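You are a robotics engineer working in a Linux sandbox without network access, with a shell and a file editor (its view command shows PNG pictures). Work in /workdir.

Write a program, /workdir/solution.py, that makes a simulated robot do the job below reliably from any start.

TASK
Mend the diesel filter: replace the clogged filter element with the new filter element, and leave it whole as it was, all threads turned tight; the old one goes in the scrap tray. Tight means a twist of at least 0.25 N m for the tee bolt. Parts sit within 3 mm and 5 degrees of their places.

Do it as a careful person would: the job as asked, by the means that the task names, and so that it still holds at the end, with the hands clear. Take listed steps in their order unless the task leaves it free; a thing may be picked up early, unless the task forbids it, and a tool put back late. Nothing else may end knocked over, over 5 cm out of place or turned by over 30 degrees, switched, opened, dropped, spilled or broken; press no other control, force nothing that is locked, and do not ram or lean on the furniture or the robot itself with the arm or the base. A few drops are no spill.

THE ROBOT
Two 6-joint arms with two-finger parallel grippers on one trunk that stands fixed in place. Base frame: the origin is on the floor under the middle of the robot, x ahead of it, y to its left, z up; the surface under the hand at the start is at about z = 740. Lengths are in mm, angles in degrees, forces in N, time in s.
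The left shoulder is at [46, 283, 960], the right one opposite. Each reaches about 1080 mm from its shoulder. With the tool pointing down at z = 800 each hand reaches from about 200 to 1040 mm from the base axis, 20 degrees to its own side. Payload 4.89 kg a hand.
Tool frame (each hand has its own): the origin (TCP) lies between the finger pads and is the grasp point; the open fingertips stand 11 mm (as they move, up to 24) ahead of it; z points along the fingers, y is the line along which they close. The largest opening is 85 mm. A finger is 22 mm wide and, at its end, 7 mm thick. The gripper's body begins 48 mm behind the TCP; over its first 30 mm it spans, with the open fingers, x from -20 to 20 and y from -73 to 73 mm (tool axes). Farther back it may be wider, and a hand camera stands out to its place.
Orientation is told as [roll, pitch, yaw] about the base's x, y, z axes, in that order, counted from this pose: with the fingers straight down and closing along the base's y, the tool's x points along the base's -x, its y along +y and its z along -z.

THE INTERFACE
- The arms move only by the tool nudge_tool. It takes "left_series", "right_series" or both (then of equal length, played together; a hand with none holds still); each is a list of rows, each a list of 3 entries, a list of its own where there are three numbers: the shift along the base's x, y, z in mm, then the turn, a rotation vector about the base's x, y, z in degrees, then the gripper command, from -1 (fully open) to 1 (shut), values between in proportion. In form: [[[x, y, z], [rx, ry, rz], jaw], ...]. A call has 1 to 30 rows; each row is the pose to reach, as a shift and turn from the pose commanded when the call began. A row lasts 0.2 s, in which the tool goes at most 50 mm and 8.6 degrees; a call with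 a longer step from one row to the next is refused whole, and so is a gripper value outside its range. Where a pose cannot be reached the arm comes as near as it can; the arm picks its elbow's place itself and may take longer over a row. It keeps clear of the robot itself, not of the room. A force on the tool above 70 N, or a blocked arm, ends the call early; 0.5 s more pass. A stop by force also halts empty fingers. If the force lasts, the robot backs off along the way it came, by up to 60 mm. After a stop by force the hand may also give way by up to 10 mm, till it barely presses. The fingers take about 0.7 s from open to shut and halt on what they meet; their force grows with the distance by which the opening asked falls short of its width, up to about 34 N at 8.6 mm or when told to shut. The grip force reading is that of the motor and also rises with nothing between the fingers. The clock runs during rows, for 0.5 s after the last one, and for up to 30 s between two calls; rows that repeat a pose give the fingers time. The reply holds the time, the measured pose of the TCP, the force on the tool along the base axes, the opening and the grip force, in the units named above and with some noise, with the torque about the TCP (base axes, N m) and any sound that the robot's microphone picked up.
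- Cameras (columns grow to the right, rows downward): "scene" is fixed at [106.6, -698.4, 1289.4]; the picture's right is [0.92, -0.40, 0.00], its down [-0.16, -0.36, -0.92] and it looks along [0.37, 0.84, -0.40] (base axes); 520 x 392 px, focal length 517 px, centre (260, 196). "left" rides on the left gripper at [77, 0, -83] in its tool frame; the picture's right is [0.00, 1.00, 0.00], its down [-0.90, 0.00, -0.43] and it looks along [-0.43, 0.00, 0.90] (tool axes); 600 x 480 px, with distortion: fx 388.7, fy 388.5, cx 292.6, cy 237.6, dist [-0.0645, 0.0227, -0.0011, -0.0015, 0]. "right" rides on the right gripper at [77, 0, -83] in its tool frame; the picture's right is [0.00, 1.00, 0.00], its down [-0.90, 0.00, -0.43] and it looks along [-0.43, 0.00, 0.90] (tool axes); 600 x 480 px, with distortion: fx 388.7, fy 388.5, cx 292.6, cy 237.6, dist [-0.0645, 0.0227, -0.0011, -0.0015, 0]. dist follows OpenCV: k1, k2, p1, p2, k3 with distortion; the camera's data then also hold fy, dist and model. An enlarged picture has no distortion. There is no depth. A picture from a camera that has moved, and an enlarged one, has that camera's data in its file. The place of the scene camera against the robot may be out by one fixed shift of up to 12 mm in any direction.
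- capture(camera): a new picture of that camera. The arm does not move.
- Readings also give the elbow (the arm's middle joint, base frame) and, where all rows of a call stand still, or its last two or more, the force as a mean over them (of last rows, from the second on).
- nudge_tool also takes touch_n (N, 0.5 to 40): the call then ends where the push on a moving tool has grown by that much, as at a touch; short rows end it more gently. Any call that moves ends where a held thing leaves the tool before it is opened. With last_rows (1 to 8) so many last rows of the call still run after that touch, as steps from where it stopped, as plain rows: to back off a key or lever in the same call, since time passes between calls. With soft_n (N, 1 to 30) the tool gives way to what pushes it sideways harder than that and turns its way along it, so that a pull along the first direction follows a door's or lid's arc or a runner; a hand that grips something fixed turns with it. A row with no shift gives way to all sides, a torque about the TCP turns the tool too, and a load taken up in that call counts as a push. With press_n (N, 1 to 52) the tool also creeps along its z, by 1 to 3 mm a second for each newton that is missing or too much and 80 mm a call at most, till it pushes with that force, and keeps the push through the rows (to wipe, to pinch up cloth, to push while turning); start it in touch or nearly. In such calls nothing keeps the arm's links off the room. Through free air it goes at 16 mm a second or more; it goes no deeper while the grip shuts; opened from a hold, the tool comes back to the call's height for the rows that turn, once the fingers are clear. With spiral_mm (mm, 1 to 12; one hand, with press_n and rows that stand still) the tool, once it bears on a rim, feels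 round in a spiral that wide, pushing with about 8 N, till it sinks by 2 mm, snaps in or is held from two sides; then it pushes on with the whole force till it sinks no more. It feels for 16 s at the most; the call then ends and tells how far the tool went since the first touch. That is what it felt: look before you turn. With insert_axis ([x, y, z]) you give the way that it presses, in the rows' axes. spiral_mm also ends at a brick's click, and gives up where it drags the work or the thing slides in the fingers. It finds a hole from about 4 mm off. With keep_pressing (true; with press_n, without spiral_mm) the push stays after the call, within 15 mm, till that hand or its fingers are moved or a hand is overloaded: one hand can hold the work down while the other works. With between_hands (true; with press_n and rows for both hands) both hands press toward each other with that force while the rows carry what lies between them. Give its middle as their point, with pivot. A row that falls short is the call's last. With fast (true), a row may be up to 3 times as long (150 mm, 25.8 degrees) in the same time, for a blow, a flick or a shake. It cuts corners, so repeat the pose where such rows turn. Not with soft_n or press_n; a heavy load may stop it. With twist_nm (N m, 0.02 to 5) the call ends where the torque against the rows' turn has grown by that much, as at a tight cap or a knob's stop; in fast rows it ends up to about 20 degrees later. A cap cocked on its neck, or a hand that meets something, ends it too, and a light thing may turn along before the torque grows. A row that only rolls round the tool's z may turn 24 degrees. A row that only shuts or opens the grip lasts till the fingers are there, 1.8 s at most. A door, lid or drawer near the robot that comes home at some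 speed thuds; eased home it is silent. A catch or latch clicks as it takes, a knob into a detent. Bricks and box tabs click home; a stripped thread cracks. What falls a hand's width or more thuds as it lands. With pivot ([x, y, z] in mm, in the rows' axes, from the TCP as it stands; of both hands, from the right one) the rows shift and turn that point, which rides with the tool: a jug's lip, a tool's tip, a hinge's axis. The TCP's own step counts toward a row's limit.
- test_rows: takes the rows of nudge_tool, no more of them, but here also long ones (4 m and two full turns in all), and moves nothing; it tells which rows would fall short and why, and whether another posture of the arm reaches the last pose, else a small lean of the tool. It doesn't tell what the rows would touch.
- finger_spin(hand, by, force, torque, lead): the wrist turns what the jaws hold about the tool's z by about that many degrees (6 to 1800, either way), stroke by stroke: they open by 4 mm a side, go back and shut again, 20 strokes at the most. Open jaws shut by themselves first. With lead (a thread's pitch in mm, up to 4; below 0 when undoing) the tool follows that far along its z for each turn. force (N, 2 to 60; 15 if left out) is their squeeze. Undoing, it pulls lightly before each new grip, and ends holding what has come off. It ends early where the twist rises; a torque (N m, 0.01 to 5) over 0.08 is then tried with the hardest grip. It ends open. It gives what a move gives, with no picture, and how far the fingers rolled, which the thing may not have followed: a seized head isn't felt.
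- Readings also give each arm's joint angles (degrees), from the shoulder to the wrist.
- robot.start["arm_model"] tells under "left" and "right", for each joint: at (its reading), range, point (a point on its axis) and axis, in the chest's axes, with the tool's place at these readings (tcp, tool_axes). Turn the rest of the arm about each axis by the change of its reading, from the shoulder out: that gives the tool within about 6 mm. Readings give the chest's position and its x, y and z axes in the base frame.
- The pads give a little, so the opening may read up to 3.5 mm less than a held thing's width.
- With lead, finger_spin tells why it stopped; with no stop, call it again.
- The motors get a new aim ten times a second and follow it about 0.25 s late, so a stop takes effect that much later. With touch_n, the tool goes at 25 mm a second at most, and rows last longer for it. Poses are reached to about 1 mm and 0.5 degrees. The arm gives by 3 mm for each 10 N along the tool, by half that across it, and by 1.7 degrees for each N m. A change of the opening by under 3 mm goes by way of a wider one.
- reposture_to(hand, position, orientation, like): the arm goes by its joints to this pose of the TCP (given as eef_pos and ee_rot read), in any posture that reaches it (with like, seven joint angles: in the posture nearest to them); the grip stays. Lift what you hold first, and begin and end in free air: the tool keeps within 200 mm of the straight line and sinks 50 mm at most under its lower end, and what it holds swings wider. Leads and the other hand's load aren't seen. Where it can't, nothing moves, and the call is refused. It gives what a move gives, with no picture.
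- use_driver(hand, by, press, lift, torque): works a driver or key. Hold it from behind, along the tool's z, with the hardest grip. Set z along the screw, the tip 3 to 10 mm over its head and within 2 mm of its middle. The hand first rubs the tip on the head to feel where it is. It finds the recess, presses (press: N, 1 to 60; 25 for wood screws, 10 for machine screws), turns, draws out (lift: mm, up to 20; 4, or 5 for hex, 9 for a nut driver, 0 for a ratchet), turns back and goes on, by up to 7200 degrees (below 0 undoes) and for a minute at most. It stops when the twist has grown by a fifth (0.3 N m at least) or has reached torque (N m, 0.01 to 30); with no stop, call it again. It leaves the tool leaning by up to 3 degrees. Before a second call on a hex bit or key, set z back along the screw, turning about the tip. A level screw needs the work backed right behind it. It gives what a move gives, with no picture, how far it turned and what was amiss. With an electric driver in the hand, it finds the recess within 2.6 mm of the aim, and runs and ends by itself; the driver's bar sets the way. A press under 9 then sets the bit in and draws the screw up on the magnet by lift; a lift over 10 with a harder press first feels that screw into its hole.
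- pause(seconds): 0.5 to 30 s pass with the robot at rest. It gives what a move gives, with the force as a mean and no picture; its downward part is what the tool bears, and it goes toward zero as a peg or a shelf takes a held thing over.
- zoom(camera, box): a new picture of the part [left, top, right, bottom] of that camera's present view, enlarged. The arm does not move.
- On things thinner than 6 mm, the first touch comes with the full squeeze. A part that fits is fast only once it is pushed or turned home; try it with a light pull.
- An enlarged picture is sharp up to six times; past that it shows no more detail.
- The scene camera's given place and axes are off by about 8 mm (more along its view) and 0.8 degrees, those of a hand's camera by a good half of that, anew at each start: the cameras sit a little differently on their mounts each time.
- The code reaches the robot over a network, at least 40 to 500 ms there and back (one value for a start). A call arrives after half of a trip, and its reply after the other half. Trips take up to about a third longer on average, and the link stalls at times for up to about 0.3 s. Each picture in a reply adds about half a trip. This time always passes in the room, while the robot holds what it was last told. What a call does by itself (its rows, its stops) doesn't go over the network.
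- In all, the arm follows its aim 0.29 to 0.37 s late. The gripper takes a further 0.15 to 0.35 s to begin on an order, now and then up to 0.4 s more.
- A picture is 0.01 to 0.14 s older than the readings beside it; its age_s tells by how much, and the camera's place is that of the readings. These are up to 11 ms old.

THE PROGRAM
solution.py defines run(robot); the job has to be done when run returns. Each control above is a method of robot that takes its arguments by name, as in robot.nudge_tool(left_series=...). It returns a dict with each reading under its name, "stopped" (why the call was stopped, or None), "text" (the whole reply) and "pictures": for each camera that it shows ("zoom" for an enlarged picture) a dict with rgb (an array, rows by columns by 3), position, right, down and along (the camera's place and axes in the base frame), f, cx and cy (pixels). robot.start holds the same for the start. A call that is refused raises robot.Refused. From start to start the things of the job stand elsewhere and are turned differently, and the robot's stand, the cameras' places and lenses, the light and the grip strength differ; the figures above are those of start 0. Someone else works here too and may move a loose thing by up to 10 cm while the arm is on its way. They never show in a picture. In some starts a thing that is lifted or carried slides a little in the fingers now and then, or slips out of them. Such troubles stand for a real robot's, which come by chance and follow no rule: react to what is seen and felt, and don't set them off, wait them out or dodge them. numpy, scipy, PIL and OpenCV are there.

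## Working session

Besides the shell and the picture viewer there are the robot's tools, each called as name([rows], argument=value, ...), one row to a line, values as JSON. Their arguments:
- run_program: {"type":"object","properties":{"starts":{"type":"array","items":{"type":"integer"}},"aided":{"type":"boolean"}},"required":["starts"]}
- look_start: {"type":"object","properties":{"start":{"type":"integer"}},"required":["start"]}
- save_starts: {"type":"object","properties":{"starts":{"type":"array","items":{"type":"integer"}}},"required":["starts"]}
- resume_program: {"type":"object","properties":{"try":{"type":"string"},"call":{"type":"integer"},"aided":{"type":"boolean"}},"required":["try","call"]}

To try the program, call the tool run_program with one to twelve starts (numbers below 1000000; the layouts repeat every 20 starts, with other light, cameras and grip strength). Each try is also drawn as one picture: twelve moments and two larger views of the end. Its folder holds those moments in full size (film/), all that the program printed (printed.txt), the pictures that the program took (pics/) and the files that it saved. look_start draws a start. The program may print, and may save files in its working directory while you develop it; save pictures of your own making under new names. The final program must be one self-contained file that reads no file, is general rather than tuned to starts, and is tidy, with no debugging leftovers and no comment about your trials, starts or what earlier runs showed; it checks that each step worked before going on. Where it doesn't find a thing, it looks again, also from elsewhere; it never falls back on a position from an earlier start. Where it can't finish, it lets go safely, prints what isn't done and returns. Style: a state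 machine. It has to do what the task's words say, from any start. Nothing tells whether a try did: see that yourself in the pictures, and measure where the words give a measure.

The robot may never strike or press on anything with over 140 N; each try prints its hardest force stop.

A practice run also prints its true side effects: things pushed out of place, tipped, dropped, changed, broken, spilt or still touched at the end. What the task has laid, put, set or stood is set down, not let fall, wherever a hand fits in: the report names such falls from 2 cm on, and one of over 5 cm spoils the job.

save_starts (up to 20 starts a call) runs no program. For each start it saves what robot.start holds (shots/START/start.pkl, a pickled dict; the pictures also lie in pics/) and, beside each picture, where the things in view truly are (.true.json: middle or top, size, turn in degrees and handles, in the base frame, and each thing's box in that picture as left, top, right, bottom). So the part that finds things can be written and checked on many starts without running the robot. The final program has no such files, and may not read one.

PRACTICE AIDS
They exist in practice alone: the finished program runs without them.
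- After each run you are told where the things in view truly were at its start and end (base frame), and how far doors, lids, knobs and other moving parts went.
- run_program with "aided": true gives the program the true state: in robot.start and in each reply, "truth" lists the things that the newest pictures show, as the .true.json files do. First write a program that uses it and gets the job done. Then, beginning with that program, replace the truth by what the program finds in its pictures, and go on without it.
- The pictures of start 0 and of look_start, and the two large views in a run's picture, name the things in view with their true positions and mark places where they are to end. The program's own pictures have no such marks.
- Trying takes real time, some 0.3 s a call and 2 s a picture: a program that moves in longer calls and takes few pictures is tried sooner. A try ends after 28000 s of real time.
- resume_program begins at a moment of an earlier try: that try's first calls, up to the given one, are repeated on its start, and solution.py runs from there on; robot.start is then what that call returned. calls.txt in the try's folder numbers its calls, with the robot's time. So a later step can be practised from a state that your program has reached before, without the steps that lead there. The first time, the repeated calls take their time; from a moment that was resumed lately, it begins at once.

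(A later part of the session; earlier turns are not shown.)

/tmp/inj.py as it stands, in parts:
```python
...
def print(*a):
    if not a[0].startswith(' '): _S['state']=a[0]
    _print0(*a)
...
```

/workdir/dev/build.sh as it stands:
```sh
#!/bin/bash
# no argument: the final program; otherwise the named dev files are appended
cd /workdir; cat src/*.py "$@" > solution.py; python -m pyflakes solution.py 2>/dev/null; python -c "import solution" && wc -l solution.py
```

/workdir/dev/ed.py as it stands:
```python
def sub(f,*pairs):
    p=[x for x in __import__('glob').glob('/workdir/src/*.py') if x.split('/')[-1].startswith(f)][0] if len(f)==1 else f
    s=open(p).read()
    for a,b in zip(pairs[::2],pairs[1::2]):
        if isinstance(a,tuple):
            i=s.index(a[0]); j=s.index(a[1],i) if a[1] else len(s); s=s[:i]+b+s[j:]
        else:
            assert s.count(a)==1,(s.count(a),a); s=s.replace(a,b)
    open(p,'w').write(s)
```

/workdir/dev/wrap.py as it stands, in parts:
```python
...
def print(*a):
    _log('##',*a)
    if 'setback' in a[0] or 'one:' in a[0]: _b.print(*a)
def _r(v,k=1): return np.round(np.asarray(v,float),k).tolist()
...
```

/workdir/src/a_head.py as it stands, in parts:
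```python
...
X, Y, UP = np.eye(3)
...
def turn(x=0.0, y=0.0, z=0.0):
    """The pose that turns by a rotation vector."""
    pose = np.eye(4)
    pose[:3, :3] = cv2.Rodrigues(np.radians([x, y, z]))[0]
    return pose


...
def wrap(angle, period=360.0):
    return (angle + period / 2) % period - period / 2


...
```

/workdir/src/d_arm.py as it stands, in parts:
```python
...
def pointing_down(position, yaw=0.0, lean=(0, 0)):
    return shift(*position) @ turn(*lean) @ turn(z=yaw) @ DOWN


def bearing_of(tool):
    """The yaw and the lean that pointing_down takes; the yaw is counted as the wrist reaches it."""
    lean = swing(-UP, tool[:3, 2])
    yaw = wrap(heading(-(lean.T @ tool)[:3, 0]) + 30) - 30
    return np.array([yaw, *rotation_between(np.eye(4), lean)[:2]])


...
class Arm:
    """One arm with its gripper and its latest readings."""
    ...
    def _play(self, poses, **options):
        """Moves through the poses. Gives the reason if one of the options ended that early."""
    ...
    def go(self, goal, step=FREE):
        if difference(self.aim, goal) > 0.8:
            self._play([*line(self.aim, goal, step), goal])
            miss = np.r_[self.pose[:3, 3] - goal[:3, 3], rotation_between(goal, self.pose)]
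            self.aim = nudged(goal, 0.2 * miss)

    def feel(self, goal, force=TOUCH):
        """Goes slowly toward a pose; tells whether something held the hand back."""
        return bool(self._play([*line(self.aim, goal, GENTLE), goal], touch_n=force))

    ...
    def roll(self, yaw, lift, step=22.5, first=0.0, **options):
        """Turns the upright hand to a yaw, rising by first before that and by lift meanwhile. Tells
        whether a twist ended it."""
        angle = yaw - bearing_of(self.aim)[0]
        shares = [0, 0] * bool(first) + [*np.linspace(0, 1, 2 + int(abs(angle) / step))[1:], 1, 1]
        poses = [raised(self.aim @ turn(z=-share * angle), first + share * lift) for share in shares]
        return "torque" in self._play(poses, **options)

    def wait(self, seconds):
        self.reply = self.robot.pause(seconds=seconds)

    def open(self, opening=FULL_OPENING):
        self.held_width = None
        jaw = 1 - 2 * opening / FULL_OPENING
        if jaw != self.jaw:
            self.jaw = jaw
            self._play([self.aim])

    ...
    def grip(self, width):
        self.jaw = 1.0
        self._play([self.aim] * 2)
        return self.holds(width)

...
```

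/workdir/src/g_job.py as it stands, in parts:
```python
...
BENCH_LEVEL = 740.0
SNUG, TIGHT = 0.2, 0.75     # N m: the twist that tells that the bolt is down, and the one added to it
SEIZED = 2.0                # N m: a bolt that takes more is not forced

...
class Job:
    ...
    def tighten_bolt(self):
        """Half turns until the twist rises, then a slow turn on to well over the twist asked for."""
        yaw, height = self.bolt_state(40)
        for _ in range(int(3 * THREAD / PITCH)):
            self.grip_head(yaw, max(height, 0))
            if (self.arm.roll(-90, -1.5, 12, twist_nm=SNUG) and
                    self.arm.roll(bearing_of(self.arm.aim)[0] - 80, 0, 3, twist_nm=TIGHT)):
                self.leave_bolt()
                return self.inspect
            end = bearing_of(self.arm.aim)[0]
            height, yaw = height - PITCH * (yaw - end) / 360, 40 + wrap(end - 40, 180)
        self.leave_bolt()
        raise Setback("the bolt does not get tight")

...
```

View /workdir/runs/029_start318/film.png

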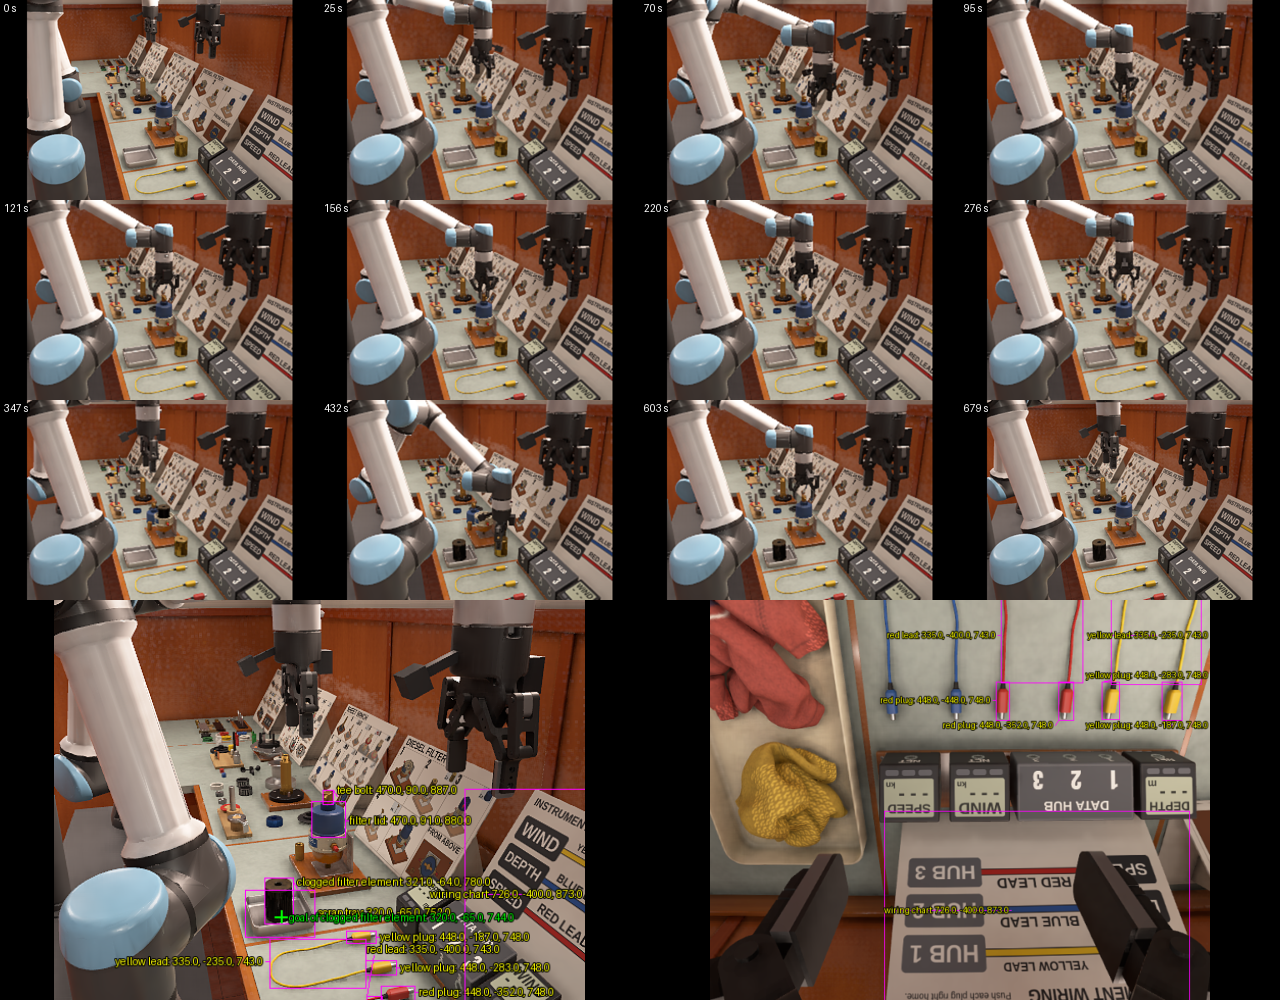

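```bash
cd /workdir && tail -3 runs/029_start300/calls.txt | cut -c1-200 && cat > dev/torq.py <<'E'


def run(robot):
    arm = Arm(robot, "left")
    p = np.array([470, 90, 943.0])
    arm.open(70)
    arm.go(pointing_down(p + 150 * UP, 66)); arm.go(pointing_down(p + 30 * UP, 66)); arm.feel(pointing_down(p, 66))
    print(arm.grip(22), arm.opening)
    def bolt():
        r = robot.capture(camera="left")
        return [(o['centre'][2], o['yaw']) for o in r['truth'] if o['name'] == 'tee bolt']
    for sign in (-1, 1):
        out = []
        for k in range(2, 40, 2):
            arm._play([pointing_down(p, 66 + sign * k)] * 3)
            t = arm.reply['left_wrist_torque'][2]
            out.append((k, t, bolt()[0][1] if k % 4 == 0 else ''))
            if abs(t) > 0.7: break
        print(sign, out)
        arm.go(pointing_down(p, 66))
E
dev/build.sh dev/torq.py
```

```text
248 554.0 s capture
249 557.5 s nudge_tool
250 559.0 s nudge_tool
1408 solution.py
```

resume_program(try="029_start300", call=250, aided=true)

```text
start 300: the program ran to its end; ended at 626 s after 59 calls; force stops 0; side effects: filter bolt is still touched; picture: runs/030_start300/film.png
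truly, at the start (base frame, mm): new filter element middle [445.0, -117.0, 776.0], turned 174.0 degrees; filter lid middle [470.0, 90.0, 880.0], turned -90.0 degrees; tee bolt middle [470.0, 90.0, 887.0], turned -90.0 degrees; scrap tray top [320.0, -65.0, 744.0], turned -90.0 degrees; leaflet middle [728.0, 96.0, 873.0], turned -90.0 degrees; jaw crown middle [525.0, 425.0, 750.0], turned -90.0 degrees; feeder arm middle [309.0, 383.0, 773.0], turned -70.0 degrees; top nut middle [415.0, 425.0, 750.0], turned -90.0 degrees; yellow plug middle [448.0, -187.0, 748.0], turned -90.0 degrees; yellow plug middle [448.0, -283.0, 748.0], turned -90.0 degrees; drive shaft middle [305.0, 468.0, 802.0], turned -90.0 degrees
truly, at the end (base frame, mm): filter lid middle [469.0, 90.0, 880.0], turned -90.0 degrees; tee bolt middle [470.0, 90.0, 887.0], turned 76.0 degrees; clogged filter element middle [320.0, -65.0, 780.0], turned -90.0 degrees; scrap tray top [320.0, -65.0, 744.0], turned -90.0 degrees; leaflet middle [728.0, 96.0, 873.0], turned -90.0 degrees; scrap tray middle [320.0, -65.0, 752.0], turned -90.0 degrees; yellow plug middle [448.0, -187.0, 748.0], turned -90.0 degrees; top nut middle [415.0, 425.0, 750.0], turned -90.0 degrees; jaw crown middle [525.0, 425.0, 750.0], turned -90.0 degrees; yellow lead middle [335.0, -235.0, 743.0]; red plug middle [448.0, -448.0, 748.0], turned -90.0 degrees; yellow plug middle [448.0, -283.0, 748.0], turned -90.0 degrees; red plug middle [448.0, -352.0, 748.0], turned -90.0 degrees; wiring chart middle [726.0, -400.0, 873.0], turned -90.0 degrees; red lead middle [335.0, -400.0, 743.0]; parts block middle [305.0, 465.0, 763.0], turned -90.0 degrees
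True 21.9
-1 [(2, 0.18, ''), (4, 0.19, 66.0), (6, 0.15, ''), (8, 0.11, 66.0), (10, 0.2, ''), (12, 0.13, 66.0), (14, 0.35, ''), (16, 0.36, 66.0), (18, 0.3, ''), (20, 0.22, 66.0), (22, 0.26, ''), (24, 0.24, 66.0), (26, 0.31, ''), (28, 0.48, 65.0), (30, 0.53, ''), (32, 0.84, 63.0)]
1 [(2, -0.17, ''), (4, -0.17, 64.0), (6, -0.15, ''), (8, -0.24, 64.0), (10, -0.17, ''), (12, -0.29, 64.0), (14, -0.33, ''), (16, -0.28, 64.0), (18, -0.29, ''), (20, -0.26, 65.0), (22, -0.27, ''), (24, -0.27, 65.0), (26, -0.44, ''), (28, -0.53, 66.0), (30, -0.31, ''), (32, -0.49, 70.0), (34, -0.28, ''), (36, -0.42, 74.0), (38, -0.17, '')]
```

```bash
cd /workdir && cat > dev/torq.py <<'E'


def run(robot):
    arm = Arm(robot, "left")
    p = np.array([470, 90, 943.0])
    arm.open(70)
    arm.go(pointing_down(p + 150 * UP, 66)); arm.go(pointing_down(p + 30 * UP, 66)); arm.feel(pointing_down(p, 66))
    print(arm.grip(22), arm.opening)
    robot.capture(camera="left")
    def bolt():
        return [o['yaw'] for o in arm.reply['truth'] if o['name'] == 'tee bolt'][0]
    for yaws in (np.arange(88, 128, 3.0), np.arange(76, 10, -2.0)):
        out = []
        arm.go(pointing_down(p, yaws[0]))
        for k in yaws:
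            arm._play([pointing_down(p, k)] * 2)
            t = arm.reply['left_wrist_torque'][2]
            arm.wait(1)
            t2 = arm.reply['left_wrist_torque'][2]
            out.append(f"{k:.0f}:{bolt():.0f}:{t}/{t2}")
            if abs(t) > 1.1: break
        print(' '.join(out))
    print(arm.reply['text'][:900])
E
dev/build.sh dev/torq.py; grep -n "twist_nm" runs/029_start303/log.txt | tail -4 | cut -c1-200; grep -n "twist_nm" runs/029_start300/log.txt | tail -3 | cut -c1-200
```

```text
1411 solution.py
265:223 522.8 18 {'twist_nm': 0.2} [570.1, 89.7, 945.8] [0.1, -0.2, -90.1] F [-3.43, 1.88, 0.89] T 0.04 o 22.0   bolt[570, 90, 888]y87t0
269:227 533.8 18 {'twist_nm': 0.2} [570.0, 90.5, 945.7] [0.1, 0.0, -90.1] F [-2.21, 4.5, 2.27] T 0.0 o 22.0   bolt[570, 90, 888]y-93t0
273:231 545.4 18 {'twist_nm': 0.2} [570.0, 90.1, 944.7] [0.0, -0.2, -88.1] F [-2.55, 1.53, 0.5] T -0.21 o 22.0 ): the torque grew by the amount  bolt[570, 90, 887]y88t0
274:232 551.3 29 {'twist_nm': 0.75} [570.0, 89.7, 944.9] [-0.1, -0.3, -132.3] F [0.3, -0.6, 0.5] T 0.11 o 22.0 ): the torque grew by the amount  bolt[570, 90, 887]y75t0
264:222 512.6 18 {'twist_nm': 0.2} [470.1, 90.7, 945.0] [0.0, 0.1, -89.8] F [-2.85, 4.62, 2.8] T 0.09 o 21.9   bolt[470, 90, 887]y88t0
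268:226 520.4 18 {'twist_nm': 0.2} [470.0, 88.8, 944.5] [0.0, 0.1, 84.3] F [-1.9, 0.8, 1.1] T -0.1 o 22.0 : the torque grew by the amount   
269:227 526.3 29 {'twist_nm': 0.75} [469.4, 89.0, 944.4] [0.6, 0.2, 39.7] F [0.1, 1.4, 0.2] T 0.14 o 22.6 ): the torque grew by the amount  bolt[470, 90, 887]y66t0
```

resume_program(try="029_start300", call=250, aided=true)

```text
start 300: the program ran to its end; ended at 688 s after 90 calls; force stops 0; side effects: filter bolt is still touched; picture: runs/031_start300/film.png
truly, at the start (base frame, mm): new filter element middle [445.0, -117.0, 776.0], turned 174.0 degrees; filter lid middle [470.0, 90.0, 880.0], turned -90.0 degrees; tee bolt middle [470.0, 90.0, 887.0], turned -90.0 degrees; scrap tray top [320.0, -65.0, 744.0], turned -90.0 degrees; leaflet middle [728.0, 96.0, 873.0], turned -90.0 degrees; jaw crown middle [525.0, 425.0, 750.0], turned -90.0 degrees; feeder arm middle [309.0, 383.0, 773.0], turned -70.0 degrees; top nut middle [415.0, 425.0, 750.0], turned -90.0 degrees; yellow plug middle [448.0, -187.0, 748.0], turned -90.0 degrees; yellow plug middle [448.0, -283.0, 748.0], turned -90.0 degrees; drive shaft middle [305.0, 468.0, 802.0], turned -90.0 degrees
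truly, at the end (base frame, mm): filter lid middle [469.0, 90.0, 880.0], turned -90.0 degrees; tee bolt middle [470.0, 90.0, 887.0], turned 55.0 degrees; clogged filter element middle [320.0, -65.0, 780.0], turned -90.0 degrees; scrap tray top [320.0, -65.0, 744.0], turned -90.0 degrees; leaflet middle [728.0, 96.0, 873.0], turned -90.0 degrees; scrap tray middle [320.0, -65.0, 752.0], turned -90.0 degrees; yellow plug middle [448.0, -187.0, 748.0], turned -90.0 degrees; feeder arm middle [309.0, 383.0, 773.0], turned -70.0 degrees; top nut middle [415.0, 425.0, 750.0], turned -90.0 degrees; jaw crown middle [525.0, 425.0, 750.0], turned -90.0 degrees; yellow lead middle [335.0, -235.0, 743.0]; red plug middle [448.0, -448.0, 748.0], turned -90.0 degrees; yellow plug middle [448.0, -283.0, 748.0], turned -90.0 degrees; drive shaft middle [305.0, 468.0, 802.0], turned -90.0 degrees; red plug middle [448.0, -352.0, 748.0], turned -90.0 degrees; wiring chart middle [726.0, -400.0, 873.0], turned -90.0 degrees
True 21.9
88:67:-0.18/-0.14 91:67:-0.27/-0.13 94:67:-0.39/-0.23 97:69:-0.15/-0.21 100:72:-0.28/-0.31 103:76:-0.13/-0.27 106:79:-0.31/0.04 109:83:-0.18/-0.13 112:86:-0.14/0.06 115:89:0.09/-0.11 118:92:0.06/-0.02 121:95:-0.05/0.03 124:98:0.07/-0.06 127:101:0.0/0.04
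76:75:0.17/0.14 74:75:0.25/0.14 72:75:0.08/0.09 70:75:0.21/0.04 68:75:0.21/0.04 66:74:0.19/0.1 64:74:0.22/0.05 62:74:0.28/0.13 60:74:0.26/0.1 58:73:0.37/0.2 56:73:0.3/0.17 54:73:0.27/0.11 52:73:0.3/0.14 50:73:0.28/0.16 48:72:0.26/0.06 46:72:0.29/0.15 44:72:0.47/0.35 42:70:0.56/0.28 40:68:0.65/0.46 38:67:0.59/0.63 36:65:0.52/0.57 34:63:0.61/0.71 32:62:0.9/0.81 30:60:0.87/0.62 28:58:1.07/0.69 26:56:0.99/0.93 24:55:1.23/0.98
time: 687.7
left_eef_pos: [470.0, 89.9, 942.5]
left_ee_rot: [0.2, 0.2, 25.7]
left_ft_force: [-3.5, -1.0, -0.2]
left_mean force: [-4.01, -2.86, 0.07]
left_wrist_torque: [-0.34, 0.11, 0.98]
left_opening: 22.5
left_finger_force: 32.1
left_joint angles: [24.0, 9.4, 0.0, 110.3, 119.5, 89.9, 49.8]
left_elbow: [119.8, 385.8, 1376.9]
right_eef_pos: [451.1, -519.0, 1158.5]
right_ee_rot: [0.0, 0.0, 0.0]
right_ft_force: [-0.6, -0.4, -0.1]
right_mean force: [0.06, -0.15, 0.05]
right_wrist_torque: [0.04, 0.0, 0.0]
right_opening: 84.8
right_finger_force: 0.0
right_joint angles: [-33.6, -15.0, 0.0, 100.6, 85.6, 90.0, -33.6]
right_elbow: [-25.5, -351.1, 1370.3]
chest position: [-0.3, -0.1, 960.0]
chest axes: [[1.0, 0.0, 0.0001], [0.0, 1.0, 0.0001], [-0.0001, -0.0001, 1.0]]
```

```bash
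cd /workdir && for r in runs/029_* runs/027_*; do echo -n "$(grep -c "twist_nm': 0.75" $r/log.txt) "; done; echo
python - <<'E'
exec(open('dev/ed.py').read())
sub('d','''    def wait(self, seconds):
''','''    def wind_up(self, twist):
        """Turns clockwise in small steps until the twist, read at rest, stays over the given one."""
        twists = [0.0, 0.0]
        for _ in range(16):
            self._play([self.aim @ turn(z=2)] * 2)
            twists.append(self.reply[f"{self.side}_wrist_torque"][2])
            if np.mean(twists[-3:]) > twist:
                print(f"  it holds a twist of {np.mean(twists[-3:]):.2f} N m")
                return True
        return False

    def wait(self, seconds):
''')
sub('g','''SNUG, TIGHT = 0.2, 0.75     # N m: the twist that tells that the bolt is down, and the one added to it
''','''SNUG = 0.2                  # N m: the twist that tells that the bolt is down
TIGHT = 0.6                 # N m: the twist that it has to hold, well over the 0.25 asked for
''','''        """Half turns until the twist rises, then a slow turn on to well over the twist asked for."""
''','''        """Half turns until the twist rises, a slow turn until it is firm, and small steps to measure it."""
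''','''            if (self.arm.roll(-90, -1.5, 12, twist_nm=SNUG) and
                    self.arm.roll(bearing_of(self.arm.aim)[0] - 80, 0, 3, twist_nm=TIGHT)):
''','''            if (self.arm.roll(-90, -1.5, 12, twist_nm=SNUG)
                    and self.arm.roll(bearing_of(self.arm.aim)[0] - 60, 0, 3, twist_nm=TIGHT)
                    and self.arm.wind_up(TIGHT)):
''')
sub('/workdir/dev/wrap.py',"if 'setback' in a[0] or","if 'setback' in a[0] or 'twist' in a[0] or")
E
grep -n "tighten" -B1 runs/029_start303/log.txt runs/029_start300/log.txt | cut -c1-120; dev/build.sh dev/wrap.py
```

```text
1 1 1 1 1 1 1 1 1 1 0 1 1 1 1 1 1 1 1 1 1 1 
runs/029_start303/log.txt-223-    see_bolt_in_lid bolt [569.7, 90.7, 895.9] tilt 0.0 yaw -77 err [-0.3, 0.7, 0.9] true t
runs/029_start303/log.txt:224:## tighten bolt
--
runs/029_start300/log.txt-214-    see_bolt_in_lid bolt [469.6, 90.9, 896.7] tilt 0.0 yaw -86 err [-0.4, 0.9, 1.7] true t
runs/029_start300/log.txt:215:## tighten bolt
1464 solution.py
```

run_program(starts=[303,404,405,406,407,409,410,411], aided=true)

```text
start 303: the program ran to its end; ended at 628 s after 284 calls; force stops 0; side effects: none; picture: runs/032_start303/film.png
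truly, at the start (base frame, mm): new filter element middle [668.0, 41.0, 776.0], turned -158.0 degrees; filter lid middle [570.0, 90.0, 880.0], turned -90.0 degrees; tee bolt middle [570.0, 90.0, 887.0], turned -90.0 degrees; scrap tray top [420.0, -65.0, 744.0], turned -90.0 degrees; feeder arm middle [409.0, 383.0, 773.0], turned -70.0 degrees; drive shaft middle [405.0, 468.0, 802.0], turned -90.0 degrees; scrap tray middle [420.0, -65.0, 752.0], turned -90.0 degrees; top nut middle [515.0, 425.0, 750.0], turned -90.0 degrees; yellow plug middle [548.0, -187.0, 748.0], turned -90.0 degrees
truly, at the end (base frame, mm): filter lid middle [571.0, 90.0, 880.0], turned -90.0 degrees; tee bolt middle [570.0, 90.0, 887.0], turned 61.0 degrees; clogged filter element middle [420.0, -66.0, 780.0], turned -90.0 degrees; scrap tray top [420.0, -65.0, 744.0], turned -90.0 degrees; scrap tray middle [420.0, -65.0, 752.0], turned -90.0 degrees; yellow plug middle [548.0, -187.0, 748.0], turned -90.0 degrees; yellow lead middle [435.0, -235.0, 743.0]; red plug middle [548.0, -448.0, 748.0], turned -90.0 degrees; red lead middle [435.0, -400.0, 743.0]; yellow plug middle [548.0, -283.0, 748.0], turned -90.0 degrees
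  setback: the part slipped out of the fingers
  it holds a twist of 0.63 N m
Done: the filter is mended.

start 404: the program ran to its end; ended at 594 s after 254 calls; force stops 0; side effects: none; picture: runs/032_start404/film.png
truly, at the start (base frame, mm): new filter element middle [460.0, -67.0, 776.0], turned -68.0 degrees; filter lid middle [470.0, 140.0, 880.0], turned -90.0 degrees; tee bolt middle [470.0, 140.0, 887.0], turned -90.0 degrees; scrap tray top [320.0, -15.0, 744.0], turned -90.0 degrees; leaflet middle [693.0, 185.0, 873.0], turned -86.0 degrees; yellow plug middle [448.0, -137.0, 748.0], turned -90.0 degrees; yellow plug middle [448.0, -233.0, 748.0], turned -90.0 degrees; jaw crown middle [525.0, 475.0, 750.0], turned -90.0 degrees; wiring chart middle [726.0, -350.0, 873.0], turned -90.0 degrees; scrap tray middle [320.0, -15.0, 752.0], turned -90.0 degrees; red plug middle [448.0, -302.0, 748.0], turned -90.0 degrees; yellow lead middle [335.0, -185.0, 743.0]; leaflet middle [714.0, 645.0, 873.0], turned -90.0 degrees
truly, at the end (base frame, mm): filter lid middle [470.0, 140.0, 880.0], turned -90.0 degrees; tee bolt middle [470.0, 140.0, 887.0], turned 57.0 degrees; clogged filter element middle [321.0, -16.0, 780.0], turned -90.0 degrees; scrap tray top [320.0, -15.0, 744.0], turned -90.0 degrees; scrap tray middle [320.0, -15.0, 752.0], turned -90.0 degrees; yellow plug middle [448.0, -137.0, 748.0], turned -90.0 degrees; yellow lead middle [335.0, -185.0, 743.0]; red plug middle [448.0, -398.0, 748.0], turned -90.0 degrees; yellow plug middle [448.0, -233.0, 748.0], turned -90.0 degrees
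  it holds a twist of 0.66 N m
Done: the filter is mended.

start 405: the program ran to its end; ended at 655 s after 286 calls; force stops 0; side effects: none; picture: runs/032_start405/film.png
truly, at the start (base frame, mm): new filter element middle [559.0, -10.0, 776.0], turned -33.0 degrees; filter lid middle [570.0, 190.0, 880.0], turned -90.0 degrees; tee bolt middle [570.0, 190.0, 887.0], turned -90.0 degrees; scrap tray top [420.0, 35.0, 744.0], turned -90.0 degrees; yellow plug middle [548.0, -87.0, 748.0], turned -90.0 degrees; scrap tray middle [420.0, 35.0, 752.0], turned -90.0 degrees; yellow lead middle [435.0, -135.0, 743.0]; yellow plug middle [548.0, -183.0, 748.0], turned -90.0 degrees; feeder arm middle [409.0, 483.0, 773.0], turned -70.0 degrees
truly, at the end (base frame, mm): filter lid middle [571.0, 190.0, 880.0], turned -90.0 degrees; tee bolt middle [570.0, 190.0, 887.0], turned -120.0 degrees; clogged filter element middle [420.0, 35.0, 780.0], turned -90.0 degrees; scrap tray top [420.0, 35.0, 744.0], turned -90.0 degrees; scrap tray middle [420.0, 35.0, 752.0], turned -90.0 degrees; yellow plug middle [548.0, -87.0, 748.0], turned -90.0 degrees; yellow lead middle [435.0, -135.0, 743.0]; yellow plug middle [548.0, -183.0, 748.0], turned -90.0 degrees
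  setback: something holds the lid back
  it holds a twist of 0.61 N m
Done: the filter is mended.

start 406: the program ran to its end; ended at 678 s after 323 calls; force stops 0; side effects: none; picture: runs/032_start406/film.png
truly, at the start (base frame, mm): new filter element middle [566.0, -58.0, 776.0], turned 137.0 degrees; filter lid middle [570.0, 140.0, 880.0], turned -90.0 degrees; tee bolt middle [570.0, 140.0, 887.0], turned -90.0 degrees; scrap tray top [420.0, -15.0, 744.0], turned -90.0 degrees; drive shaft middle [405.0, 518.0, 802.0], turned -90.0 degrees; feeder arm middle [409.0, 433.0, 773.0], turned -70.0 degrees; top nut middle [515.0, 475.0, 750.0], turned -90.0 degrees; jaw crown middle [625.0, 475.0, 750.0], turned -90.0 degrees; yellow lead middle [435.0, -185.0, 743.0]; yellow plug middle [548.0, -137.0, 748.0], turned -90.0 degrees; scrap tray middle [420.0, -15.0, 752.0], turned -90.0 degrees; yellow plug middle [548.0, -233.0, 748.0], turned -90.0 degrees
truly, at the end (base frame, mm): filter lid middle [570.0, 139.0, 880.0], turned -90.0 degrees; tee bolt middle [570.0, 140.0, 887.0], turned -108.0 degrees; clogged filter element middle [419.0, -16.0, 780.0], turned -90.0 degrees; scrap tray top [420.0, -15.0, 744.0], turned -90.0 degrees; scrap tray middle [420.0, -15.0, 752.0], turned -90.0 degrees; yellow plug middle [548.0, -137.0, 748.0], turned -90.0 degrees; yellow lead middle [435.0, -185.0, 743.0]; yellow plug middle [548.0, -233.0, 748.0], turned -90.0 degrees; red plug middle [548.0, -398.0, 748.0], turned -90.0 degrees
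  setback: something holds the lid back
  setback: something holds the lid back
  it holds a twist of 0.69 N m
Done: the filter is mended.

start 407: the program ran to its end; ended at 589 s after 255 calls; force stops 0; side effects: none; picture: runs/032_start407/film.png
truly, at the start (base frame, mm): new filter element middle [554.0, -19.0, 776.0], turned 152.0 degrees; filter lid middle [520.0, 140.0, 880.0], turned -90.0 degrees; tee bolt middle [520.0, 140.0, 887.0], turned -90.0 degrees; scrap tray top [370.0, -15.0, 744.0], turned -90.0 degrees; leaflet middle [728.0, 156.0, 873.0], turned -94.0 degrees; yellow plug middle [498.0, -137.0, 748.0], turned -90.0 degrees; feeder arm middle [359.0, 433.0, 773.0], turned -70.0 degrees; scrap tray middle [370.0, -15.0, 752.0], turned -90.0 degrees; yellow lead middle [385.0, -185.0, 743.0]; yellow plug middle [498.0, -233.0, 748.0], turned -90.0 degrees
truly, at the end (base frame, mm): filter lid middle [520.0, 140.0, 880.0], turned -90.0 degrees; tee bolt middle [520.0, 140.0, 887.0], turned 64.0 degrees; clogged filter element middle [371.0, -14.0, 780.0], turned -90.0 degrees; scrap tray top [370.0, -15.0, 744.0], turned -90.0 degrees; scrap tray middle [370.0, -15.0, 752.0], turned -90.0 degrees; yellow plug middle [498.0, -137.0, 748.0], turned -90.0 degrees; yellow lead middle [385.0, -185.0, 743.0]; yellow plug middle [498.0, -233.0, 748.0], turned -90.0 degrees; red plug middle [498.0, -398.0, 748.0], turned -90.0 degrees
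  it holds a twist of 0.62 N m
Done: the filter is mended.

start 409: the program ran to its end; ended at 652 s after 310 calls; force stops 0; side effects: none; picture: runs/032_start409/film.png
truly, at the start (base frame, mm): new filter element middle [540.0, -100.0, 776.0], turned -32.0 degrees; filter lid middle [470.0, 90.0, 880.0], turned -90.0 degrees; tee bolt middle [470.0, 90.0, 887.0], turned -90.0 degrees; scrap tray top [320.0, -65.0, 744.0], turned -90.0 degrees; yellow plug middle [448.0, -187.0, 748.0], turned -90.0 degrees; jaw crown middle [525.0, 425.0, 750.0], turned -90.0 degrees; yellow plug middle [448.0, -283.0, 748.0], turned -90.0 degrees; top nut middle [415.0, 425.0, 750.0], turned -90.0 degrees; leaflet middle [717.0, 125.0, 873.0], turned -93.0 degrees; feeder arm middle [309.0, 383.0, 773.0], turned -70.0 degrees; wiring chart middle [726.0, -400.0, 873.0], turned -90.0 degrees; drive shaft middle [305.0, 468.0, 802.0], turned -90.0 degrees; red plug middle [448.0, -352.0, 748.0], turned -90.0 degrees; leaflet middle [714.0, 595.0, 873.0], turned -90.0 degrees; yellow lead middle [335.0, -235.0, 743.0]
truly, at the end (base frame, mm): filter lid middle [470.0, 89.0, 880.0], turned -90.0 degrees; tee bolt middle [470.0, 90.0, 887.0], turned -109.0 degrees; clogged filter element middle [319.0, -64.0, 780.0], turned -90.0 degrees; scrap tray top [320.0, -65.0, 744.0], turned -90.0 degrees; scrap tray middle [320.0, -65.0, 752.0], turned -90.0 degrees; yellow plug middle [448.0, -187.0, 748.0], turned -90.0 degrees; yellow lead middle [335.0, -235.0, 743.0]; red plug middle [448.0, -448.0, 748.0], turned -90.0 degrees; yellow plug middle [448.0, -283.0, 748.0], turned -90.0 degrees; red plug middle [448.0, -352.0, 748.0], turned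 -90.0 degrees; red lead middle [335.0, -400.0, 743.0]; wiring chart middle [726.0, -400.0, 873.0], turned -90.0 degrees
  setback: something holds the lid back
  setback: the new element is no longer where it was
  it holds a twist of 0.62 N m
Done: the filter is mended.

start 410: the program ran to its end; ended at 562 s after 255 calls; force stops 0; side effects: none; picture: runs/032_start410/film.png
truly, at the start (base frame, mm): new filter element middle [465.0, -121.0, 776.0], turned 107.0 degrees; filter lid middle [470.0, 90.0, 880.0], turned -90.0 degrees; tee bolt middle [470.0, 90.0, 887.0], turned -90.0 degrees; scrap tray top [320.0, -65.0, 744.0], turned -90.0 degrees; wiring chart middle [726.0, -400.0, 873.0], turned -90.0 degrees; yellow plug middle [448.0, -187.0, 748.0], turned -90.0 degrees; leaflet middle [687.0, 81.0, 873.0], turned -91.0 degrees; yellow plug middle [448.0, -283.0, 748.0], turned -90.0 degrees; red plug middle [448.0, -352.0, 748.0], turned -90.0 degrees; jaw crown middle [525.0, 425.0, 750.0], turned -90.0 degrees; top nut middle [415.0, 425.0, 750.0], turned -90.0 degrees
truly, at the end (base frame, mm): filter lid middle [470.0, 90.0, 880.0], turned -90.0 degrees; tee bolt middle [470.0, 90.0, 887.0], turned 65.0 degrees; clogged filter element middle [320.0, -65.0, 780.0], turned -90.0 degrees; scrap tray top [320.0, -65.0, 744.0], turned -90.0 degrees; scrap tray middle [320.0, -65.0, 752.0], turned -90.0 degrees; yellow plug middle [448.0, -187.0, 748.0], turned -90.0 degrees; yellow lead middle [335.0, -235.0, 743.0]; red plug middle [448.0, -448.0, 748.0], turned -90.0 degrees; yellow plug middle [448.0, -283.0, 748.0], turned -90.0 degrees; red plug middle [448.0, -352.0, 748.0], turned -90.0 degrees; red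 lead middle [335.0, -400.0, 743.0]; wiring chart middle [726.0, -400.0, 873.0], turned -90.0 degrees
  it holds a twist of 0.60 N m
Done: the filter is mended.

start 411: the program ran to its end; ended at 633 s after 286 calls; force stops 0; side effects: none; picture: runs/032_start411/film.png
truly, at the start (base frame, mm): new filter element middle [454.0, -124.0, 776.0], turned -132.0 degrees; filter lid middle [470.0, 40.0, 880.0], turned -90.0 degrees; tee bolt middle [470.0, 40.0, 887.0], turned -90.0 degrees; scrap tray top [320.0, -115.0, 744.0], turned -90.0 degrees; leaflet middle [667.0, 89.0, 873.0], turned -77.0 degrees; jaw crown middle [525.0, 375.0, 750.0], turned -90.0 degrees; top nut middle [415.0, 375.0, 750.0], turned -90.0 degrees; yellow plug middle [448.0, -237.0, 748.0], turned -90.0 degrees; feeder arm middle [309.0, 333.0, 773.0], turned -70.0 degrees; yellow plug middle [448.0, -333.0, 748.0], turned -90.0 degrees
truly, at the end (base frame, mm): filter lid middle [470.0, 41.0, 880.0], turned -105.0 degrees; tee bolt middle [470.0, 40.0, 887.0], turned -134.0 degrees; clogged filter element middle [320.0, -115.0, 780.0], turned -90.0 degrees; scrap tray top [320.0, -115.0, 744.0], turned -90.0 degrees; scrap tray middle [320.0, -115.0, 752.0], turned -90.0 degrees; yellow plug middle [448.0, -237.0, 748.0], turned -90.0 degrees; yellow lead middle [335.0, -285.0, 743.0]; red plug middle [448.0, -498.0, 748.0], turned -90.0 degrees; red plug middle [448.0, -402.0, 748.0], turned -90.0 degrees; yellow plug middle [448.0, -333.0, 748.0], turned -90.0 degrees; wiring chart middle [726.0, -450.0, 873.0], turned -90.0 degrees; red lead middle [335.0, -450.0, 743.0]
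  setback: something holds the lid back
  it holds a twist of 0.65 N m
Done: the filter is mended.
```

```bash
cd /workdir && grep -n "plan \| lid\[" runs/032_start411/log.txt | cut -c1-200 | sed 's/F \[.*\] T/T/' | head -40; grep -A22 "twist_nm': 0.6" runs/032_start411/log.txt | cut -c1-190; for s in 404 406 409; do echo; grep -A8 "twist_nm': 0.6" runs/032_start$s/log.txt | sed 's/F \[.*\] T/T/' | cut -c1-150; done
```

```text
115:    plan (44, 0, 34, 64) pick [-75.0, 0.0, 0.0] put [-75.0, 0.0, 0.0] at [463.8, 220.3, 775.3] (0.5s)
125:107 242.8 9 {'touch_n': 9.0} [469.2, 40.0, 931.2] [0.0, 0.1, -75.0] T -0.01 o 32.7 : the force on the tool changed   lid[469, 41, 887]y-90t0 bolt[470, 40, 894]y94t0
126:108 244.8 6  [470.8, 40.4, 924.6] [0.0, 0.0, -75.0] T -0.02 o 32.7   lid[471, 41, 880]y-90t0 bolt[470, 40, 894]y93t0
152:126 277.8 2  [469.6, 40.0, 950.6] [0.1, -0.1, -87.1] T 0.01 o 22.0   lid[470, 41, 880]y-90t0 bolt[470, 40, 895]y94t0
153:127 281.0 12 {'twist_nm': 2.0} [470.1, 39.5, 954.2] [0.1, -0.1, 89.8] T 0.0 o 22.0   lid[470, 40, 880]y-90t0 bolt[470, 39, 898]y-90t0
161:    plan (44, 0, 34, 64) pick [75.0, 0.0, 0.0] put [60.0, 0.0, 0.0] at [463.8, 220.3, 775.3] (0.5s)
171:140 303.0 9 {'touch_n': 9.0} [469.7, 39.1, 938.5] [0.0, 0.0, 75.0] T 0.0 o 32.6   lid[470, 39, 894]y-90t0 bolt[470, 39, 901]y-90t0
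172:141 305.6 8  [470.1, 40.4, 1022.8] [0.0, 0.0, 75.0] T 0.01 o 32.6   lid[470, 40, 979]y-90t0 bolt[471, 40, 986]y-90t0
173:142 308.8 12  [463.9, 220.0, 1023.7] [0.1, -0.2, 60.2] T 0.0 o 32.6   lid[464, 220, 979]y-104t0 bolt[464, 219, 986]y-105t0
174:143 311.7 11  [464.4, 219.0, 867.3] [0.1, -0.1, 60.2] T -0.02 o 32.6   lid[464, 219, 823]y-104t0 bolt[465, 218, 830]y-105t0
177:145 316.1 4  [463.9, 220.1, 846.2] [0.1, -0.2, 60.2] T 0.01 o 32.6   lid[464, 220, 802]y-104t0 bolt[464, 220, 809]y-105t0
178:146 319.2 15 {'touch_n': 4.0} [463.4, 220.1, 820.1] [0.1, -0.1, 60.2] T 0.04 o 32.6 ): the force on the tool changed  lid[463, 220, 776]y-104t0 bolt[463, 220, 793]y-105t2
186:    plan (21, 0, 54, 85) pick [0.0, 0.0, 0.0] put [0.0, 0.0, 0.0] at [319.6, -114.7, 779.3] (1.0s)
213:    plan (21, 0, 54, 85) pick [34.0, 0.0, 0.0] put [34.0, 0.0, 0.0] at [469.8, 40.3, 855.3] (2.7s)
236:    plan (44, 0, 34, 64) pick [60.0, 0.0, 0.0] put [60.0, 0.0, 0.0] at [469.8, 40.3, 879.3] (0.5s)
247:196 420.9 9 {'touch_n': 9.0} [462.7, 219.5, 835.2] [0.0, -0.2, 60.2] T -0.01 o 32.8   lid[462, 219, 791]y-104t0 bolt[462, 220, 798]y-105t0
248:197 424.4 13  [463.5, 220.8, 1023.1] [0.0, -0.2, 60.2] T -0.02 o 32.8   lid[463, 220, 979]y-104t0 bolt[463, 221, 986]y-105t0
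249:198 427.7 12  [470.5, 39.8, 1022.4] [0.0, -0.1, 60.2] T -0.04 o 32.8   lid[470, 39, 978]y-104t0 bolt[470, 40, 985]y-105t0
250:199 429.3 4  [469.7, 41.2, 1016.6] [0.0, -0.2, 60.2] T -0.04 o 32.8   lid[469, 41, 972]y-104t0 bolt[469, 42, 979]y-105t0
251:200 picture 37 lid[470, 41, 972]y-104t0
253:201 433.1 4  [469.9, 40.3, 993.9] [0.0, -0.2, 60.2] T 0.01 o 32.8   lid[470, 40, 949]y-104t0 bolt[469, 41, 956]y-105t0
254:202 439.2 30 {'touch_n': 4.0} [470.0, 41.0, 925.1] [0.4, 0.0, 60.2] T 0.08 o 32.8 ): the force on the tool changed  lid[470, 41, 880]y-105t0 bolt[470, 40, 895]y-105t0
259 592.7 23 {'twist_nm': 0.6} [470.0, 39.9, 942.1] [0.0, -0.3, 24.4] F [-0.5, 0.7, -0.1] T -0.08 o 22.1 ): the torque grew by the amount  bolt[470, 40, 887]y-129t0
260 593.9 2  [470.0, 39.9, 942.1] [0.0, -0.3, 23.9] F [0.1, -0.1, 0.3] T 0.43 o 22.1   
261 595.1 2  [470.0, 40.0, 942.0] [0.0, -0.3, 22.0] F [0.7, 0.4, 0.7] T 0.66 o 22.1   bolt[470, 40, 887]y-130t0
262 596.3 2  [470.0, 40.0, 942.0] [0.0, -0.4, 19.9] F [3.0, -2.4, -0.8] T 0.6 o 22.2   bolt[470, 40, 887]y-132t0
263 597.5 2  [470.0, 40.0, 942.0] [-0.1, -0.4, 18.0] F [3.2, -1.0, 0.3] T 0.69 o 22.2   bolt[470, 40, 887]y-134t0
##   it holds a twist of 0.65 N m
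264 599.1 1  [468.8, 40.3, 941.6] [0.0, -0.5, 17.0] F [0.83, -0.4, -0.05] T 0.01 o 70.3   
265 601.3 7  [469.6, 40.0, 1007.2] [0.0, -0.5, 17.0] F [-0.2, 0.3, -0.7] T -0.01 o 70.3   
266 picture 39 
    see_bolt_in_lid bolt [470.0, 40.1, 885.7] tilt 0.0 yaw 46 err [0.0, 0.1, -1.3] true tilt 0 0.96 (0.5s)
## inspect
267 test_rows every row is in reach 
268 604.8 8  [409.4, 40.4, 994.3] [0.0, -20.0, 0.4] F [-0.5, -0.7, 0.1] T -0.02 o 70.3   
269 picture 40 
270 test_rows every row is in reach 
271 609.5 17  [469.9, 40.5, 1004.1] [0.2, 0.0, -89.7] F [1.1, 0.3, -0.3] T -0.03 o 70.3   
272 picture 41 
273 test_rows every row is in reach 
274 613.5 13  [469.8, 40.6, 1039.4] [0.0, -0.1, -164.7] F [0.0, 0.7, -0.4] T 0.01 o 70.3   
275 picture 42 
    see_bolt_in_lid bolt [469.8, 40.1, 886.7] tilt 0.4 yaw 46 err [-0.2, 0.1, -0.3] true tilt 0 0.96 (1.3s)
    inspect lid [469.3, 40.6, 878.8] tilt 0.4 yaw 0 err [-0.7, -0.4, -1.2] true tilt 0 (1.7s)
## survey

227 551.0 23 {'twist_nm': 0.6} [470.0, 140.5, 943.4] [-0.2, -0.2, 35.6] T 0.21 o 22.1 ): the torque grew by the amount  bolt[470, 140, 887]y63t0
228 552.3 2  [469.9, 140.5, 943.5] [-0.3, -0.2, 34.7] T 0.63 o 22.3   bolt[470, 140, 887]y62t0
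229 553.5 2  [469.9, 140.5, 943.5] [-0.3, -0.1, 32.8] T 0.51 o 22.3   bolt[470, 140, 887]y61t0
230 554.8 2  [469.9, 140.5, 943.5] [-0.3, 0.0, 30.8] T 0.65 o 22.3   bolt[470, 140, 887]y59t0
231 556.1 2  [469.9, 140.5, 943.5] [-0.2, 0.1, 29.0] T 0.82 o 22.7   bolt[470, 140, 887]y57t0
##   it holds a twist of 0.66 N m
232 558.3 1  [469.9, 140.4, 943.5] [-0.3, 0.2, 29.0] T -0.01 o 70.4   
233 560.6 7  [470.3, 139.7, 1008.0] [0.0, -0.1, 27.4] T -0.02 o 70.4   
234 picture 33 

297 641.3 23 {'twist_nm': 0.6} [569.8, 139.6, 943.2] [0.2, 0.4, 48.3] T 0.09 o 22.3 ): the torque grew by the amount  bolt[570, 140, 887]y-104t0
298 642.3 2  [569.8, 139.6, 943.2] [0.3, 0.4, 47.4] T 0.54 o 22.5   bolt[570, 140, 887]y-105t0
299 643.4 2  [569.9, 139.7, 943.2] [0.4, 0.5, 45.2] T 0.78 o 22.5   bolt[570, 140, 887]y-107t0
300 644.5 2  [569.9, 139.7, 943.1] [0.4, 0.5, 43.6] T 0.76 o 22.4   bolt[570, 140, 887]y-108t0
##   it holds a twist of 0.69 N m
301 646.3 1  [570.9, 139.3, 943.1] [0.2, 0.3, 42.3] T -0.01 o 70.6   
302 648.5 7  [569.0, 141.0, 1007.7] [0.2, 0.3, 42.3] T 0.0 o 70.6   
303 picture 45 
    see_bolt_in_lid bolt [569.9, 138.9, 887.2] tilt 0.0 yaw 72 err [-0.1, -1.1, 0.2] true tilt 0 0.96 (0.6s)

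283 613.6 23 {'twist_nm': 0.6} [470.2, 90.4, 943.3] [-0.3, -0.2, 49.9] T 0.02 o 21.8 ): the torque grew by the amount  bolt[470, 90, 887]y-103t0
284 614.7 2  [470.2, 90.3, 943.3] [-0.4, -0.1, 48.9] T 0.45 o 21.8   bolt[470, 90, 887]y-104t0
285 616.6 2  [470.2, 90.3, 943.3] [-0.4, -0.1, 46.9] T 0.4 o 22.3   bolt[470, 90, 887]y-105t0
286 617.6 2  [470.1, 90.2, 943.1] [-0.4, -0.1, 44.9] T 0.71 o 22.3   bolt[470, 90, 887]y-107t0
287 618.7 2  [470.1, 90.2, 943.2] [-0.4, 0.0, 43.0] T 0.76 o 22.3   bolt[470, 90, 887]y-109t0
##   it holds a twist of 0.62 N m
288 621.4 1  [470.3, 90.1, 942.4] [-0.4, 0.0, 42.1] T -0.01 o 70.6   
289 623.5 7  [469.2, 92.2, 1008.4] [-0.4, 0.0, 42.1] T 0.01 o 70.6   
290 picture 45 
```

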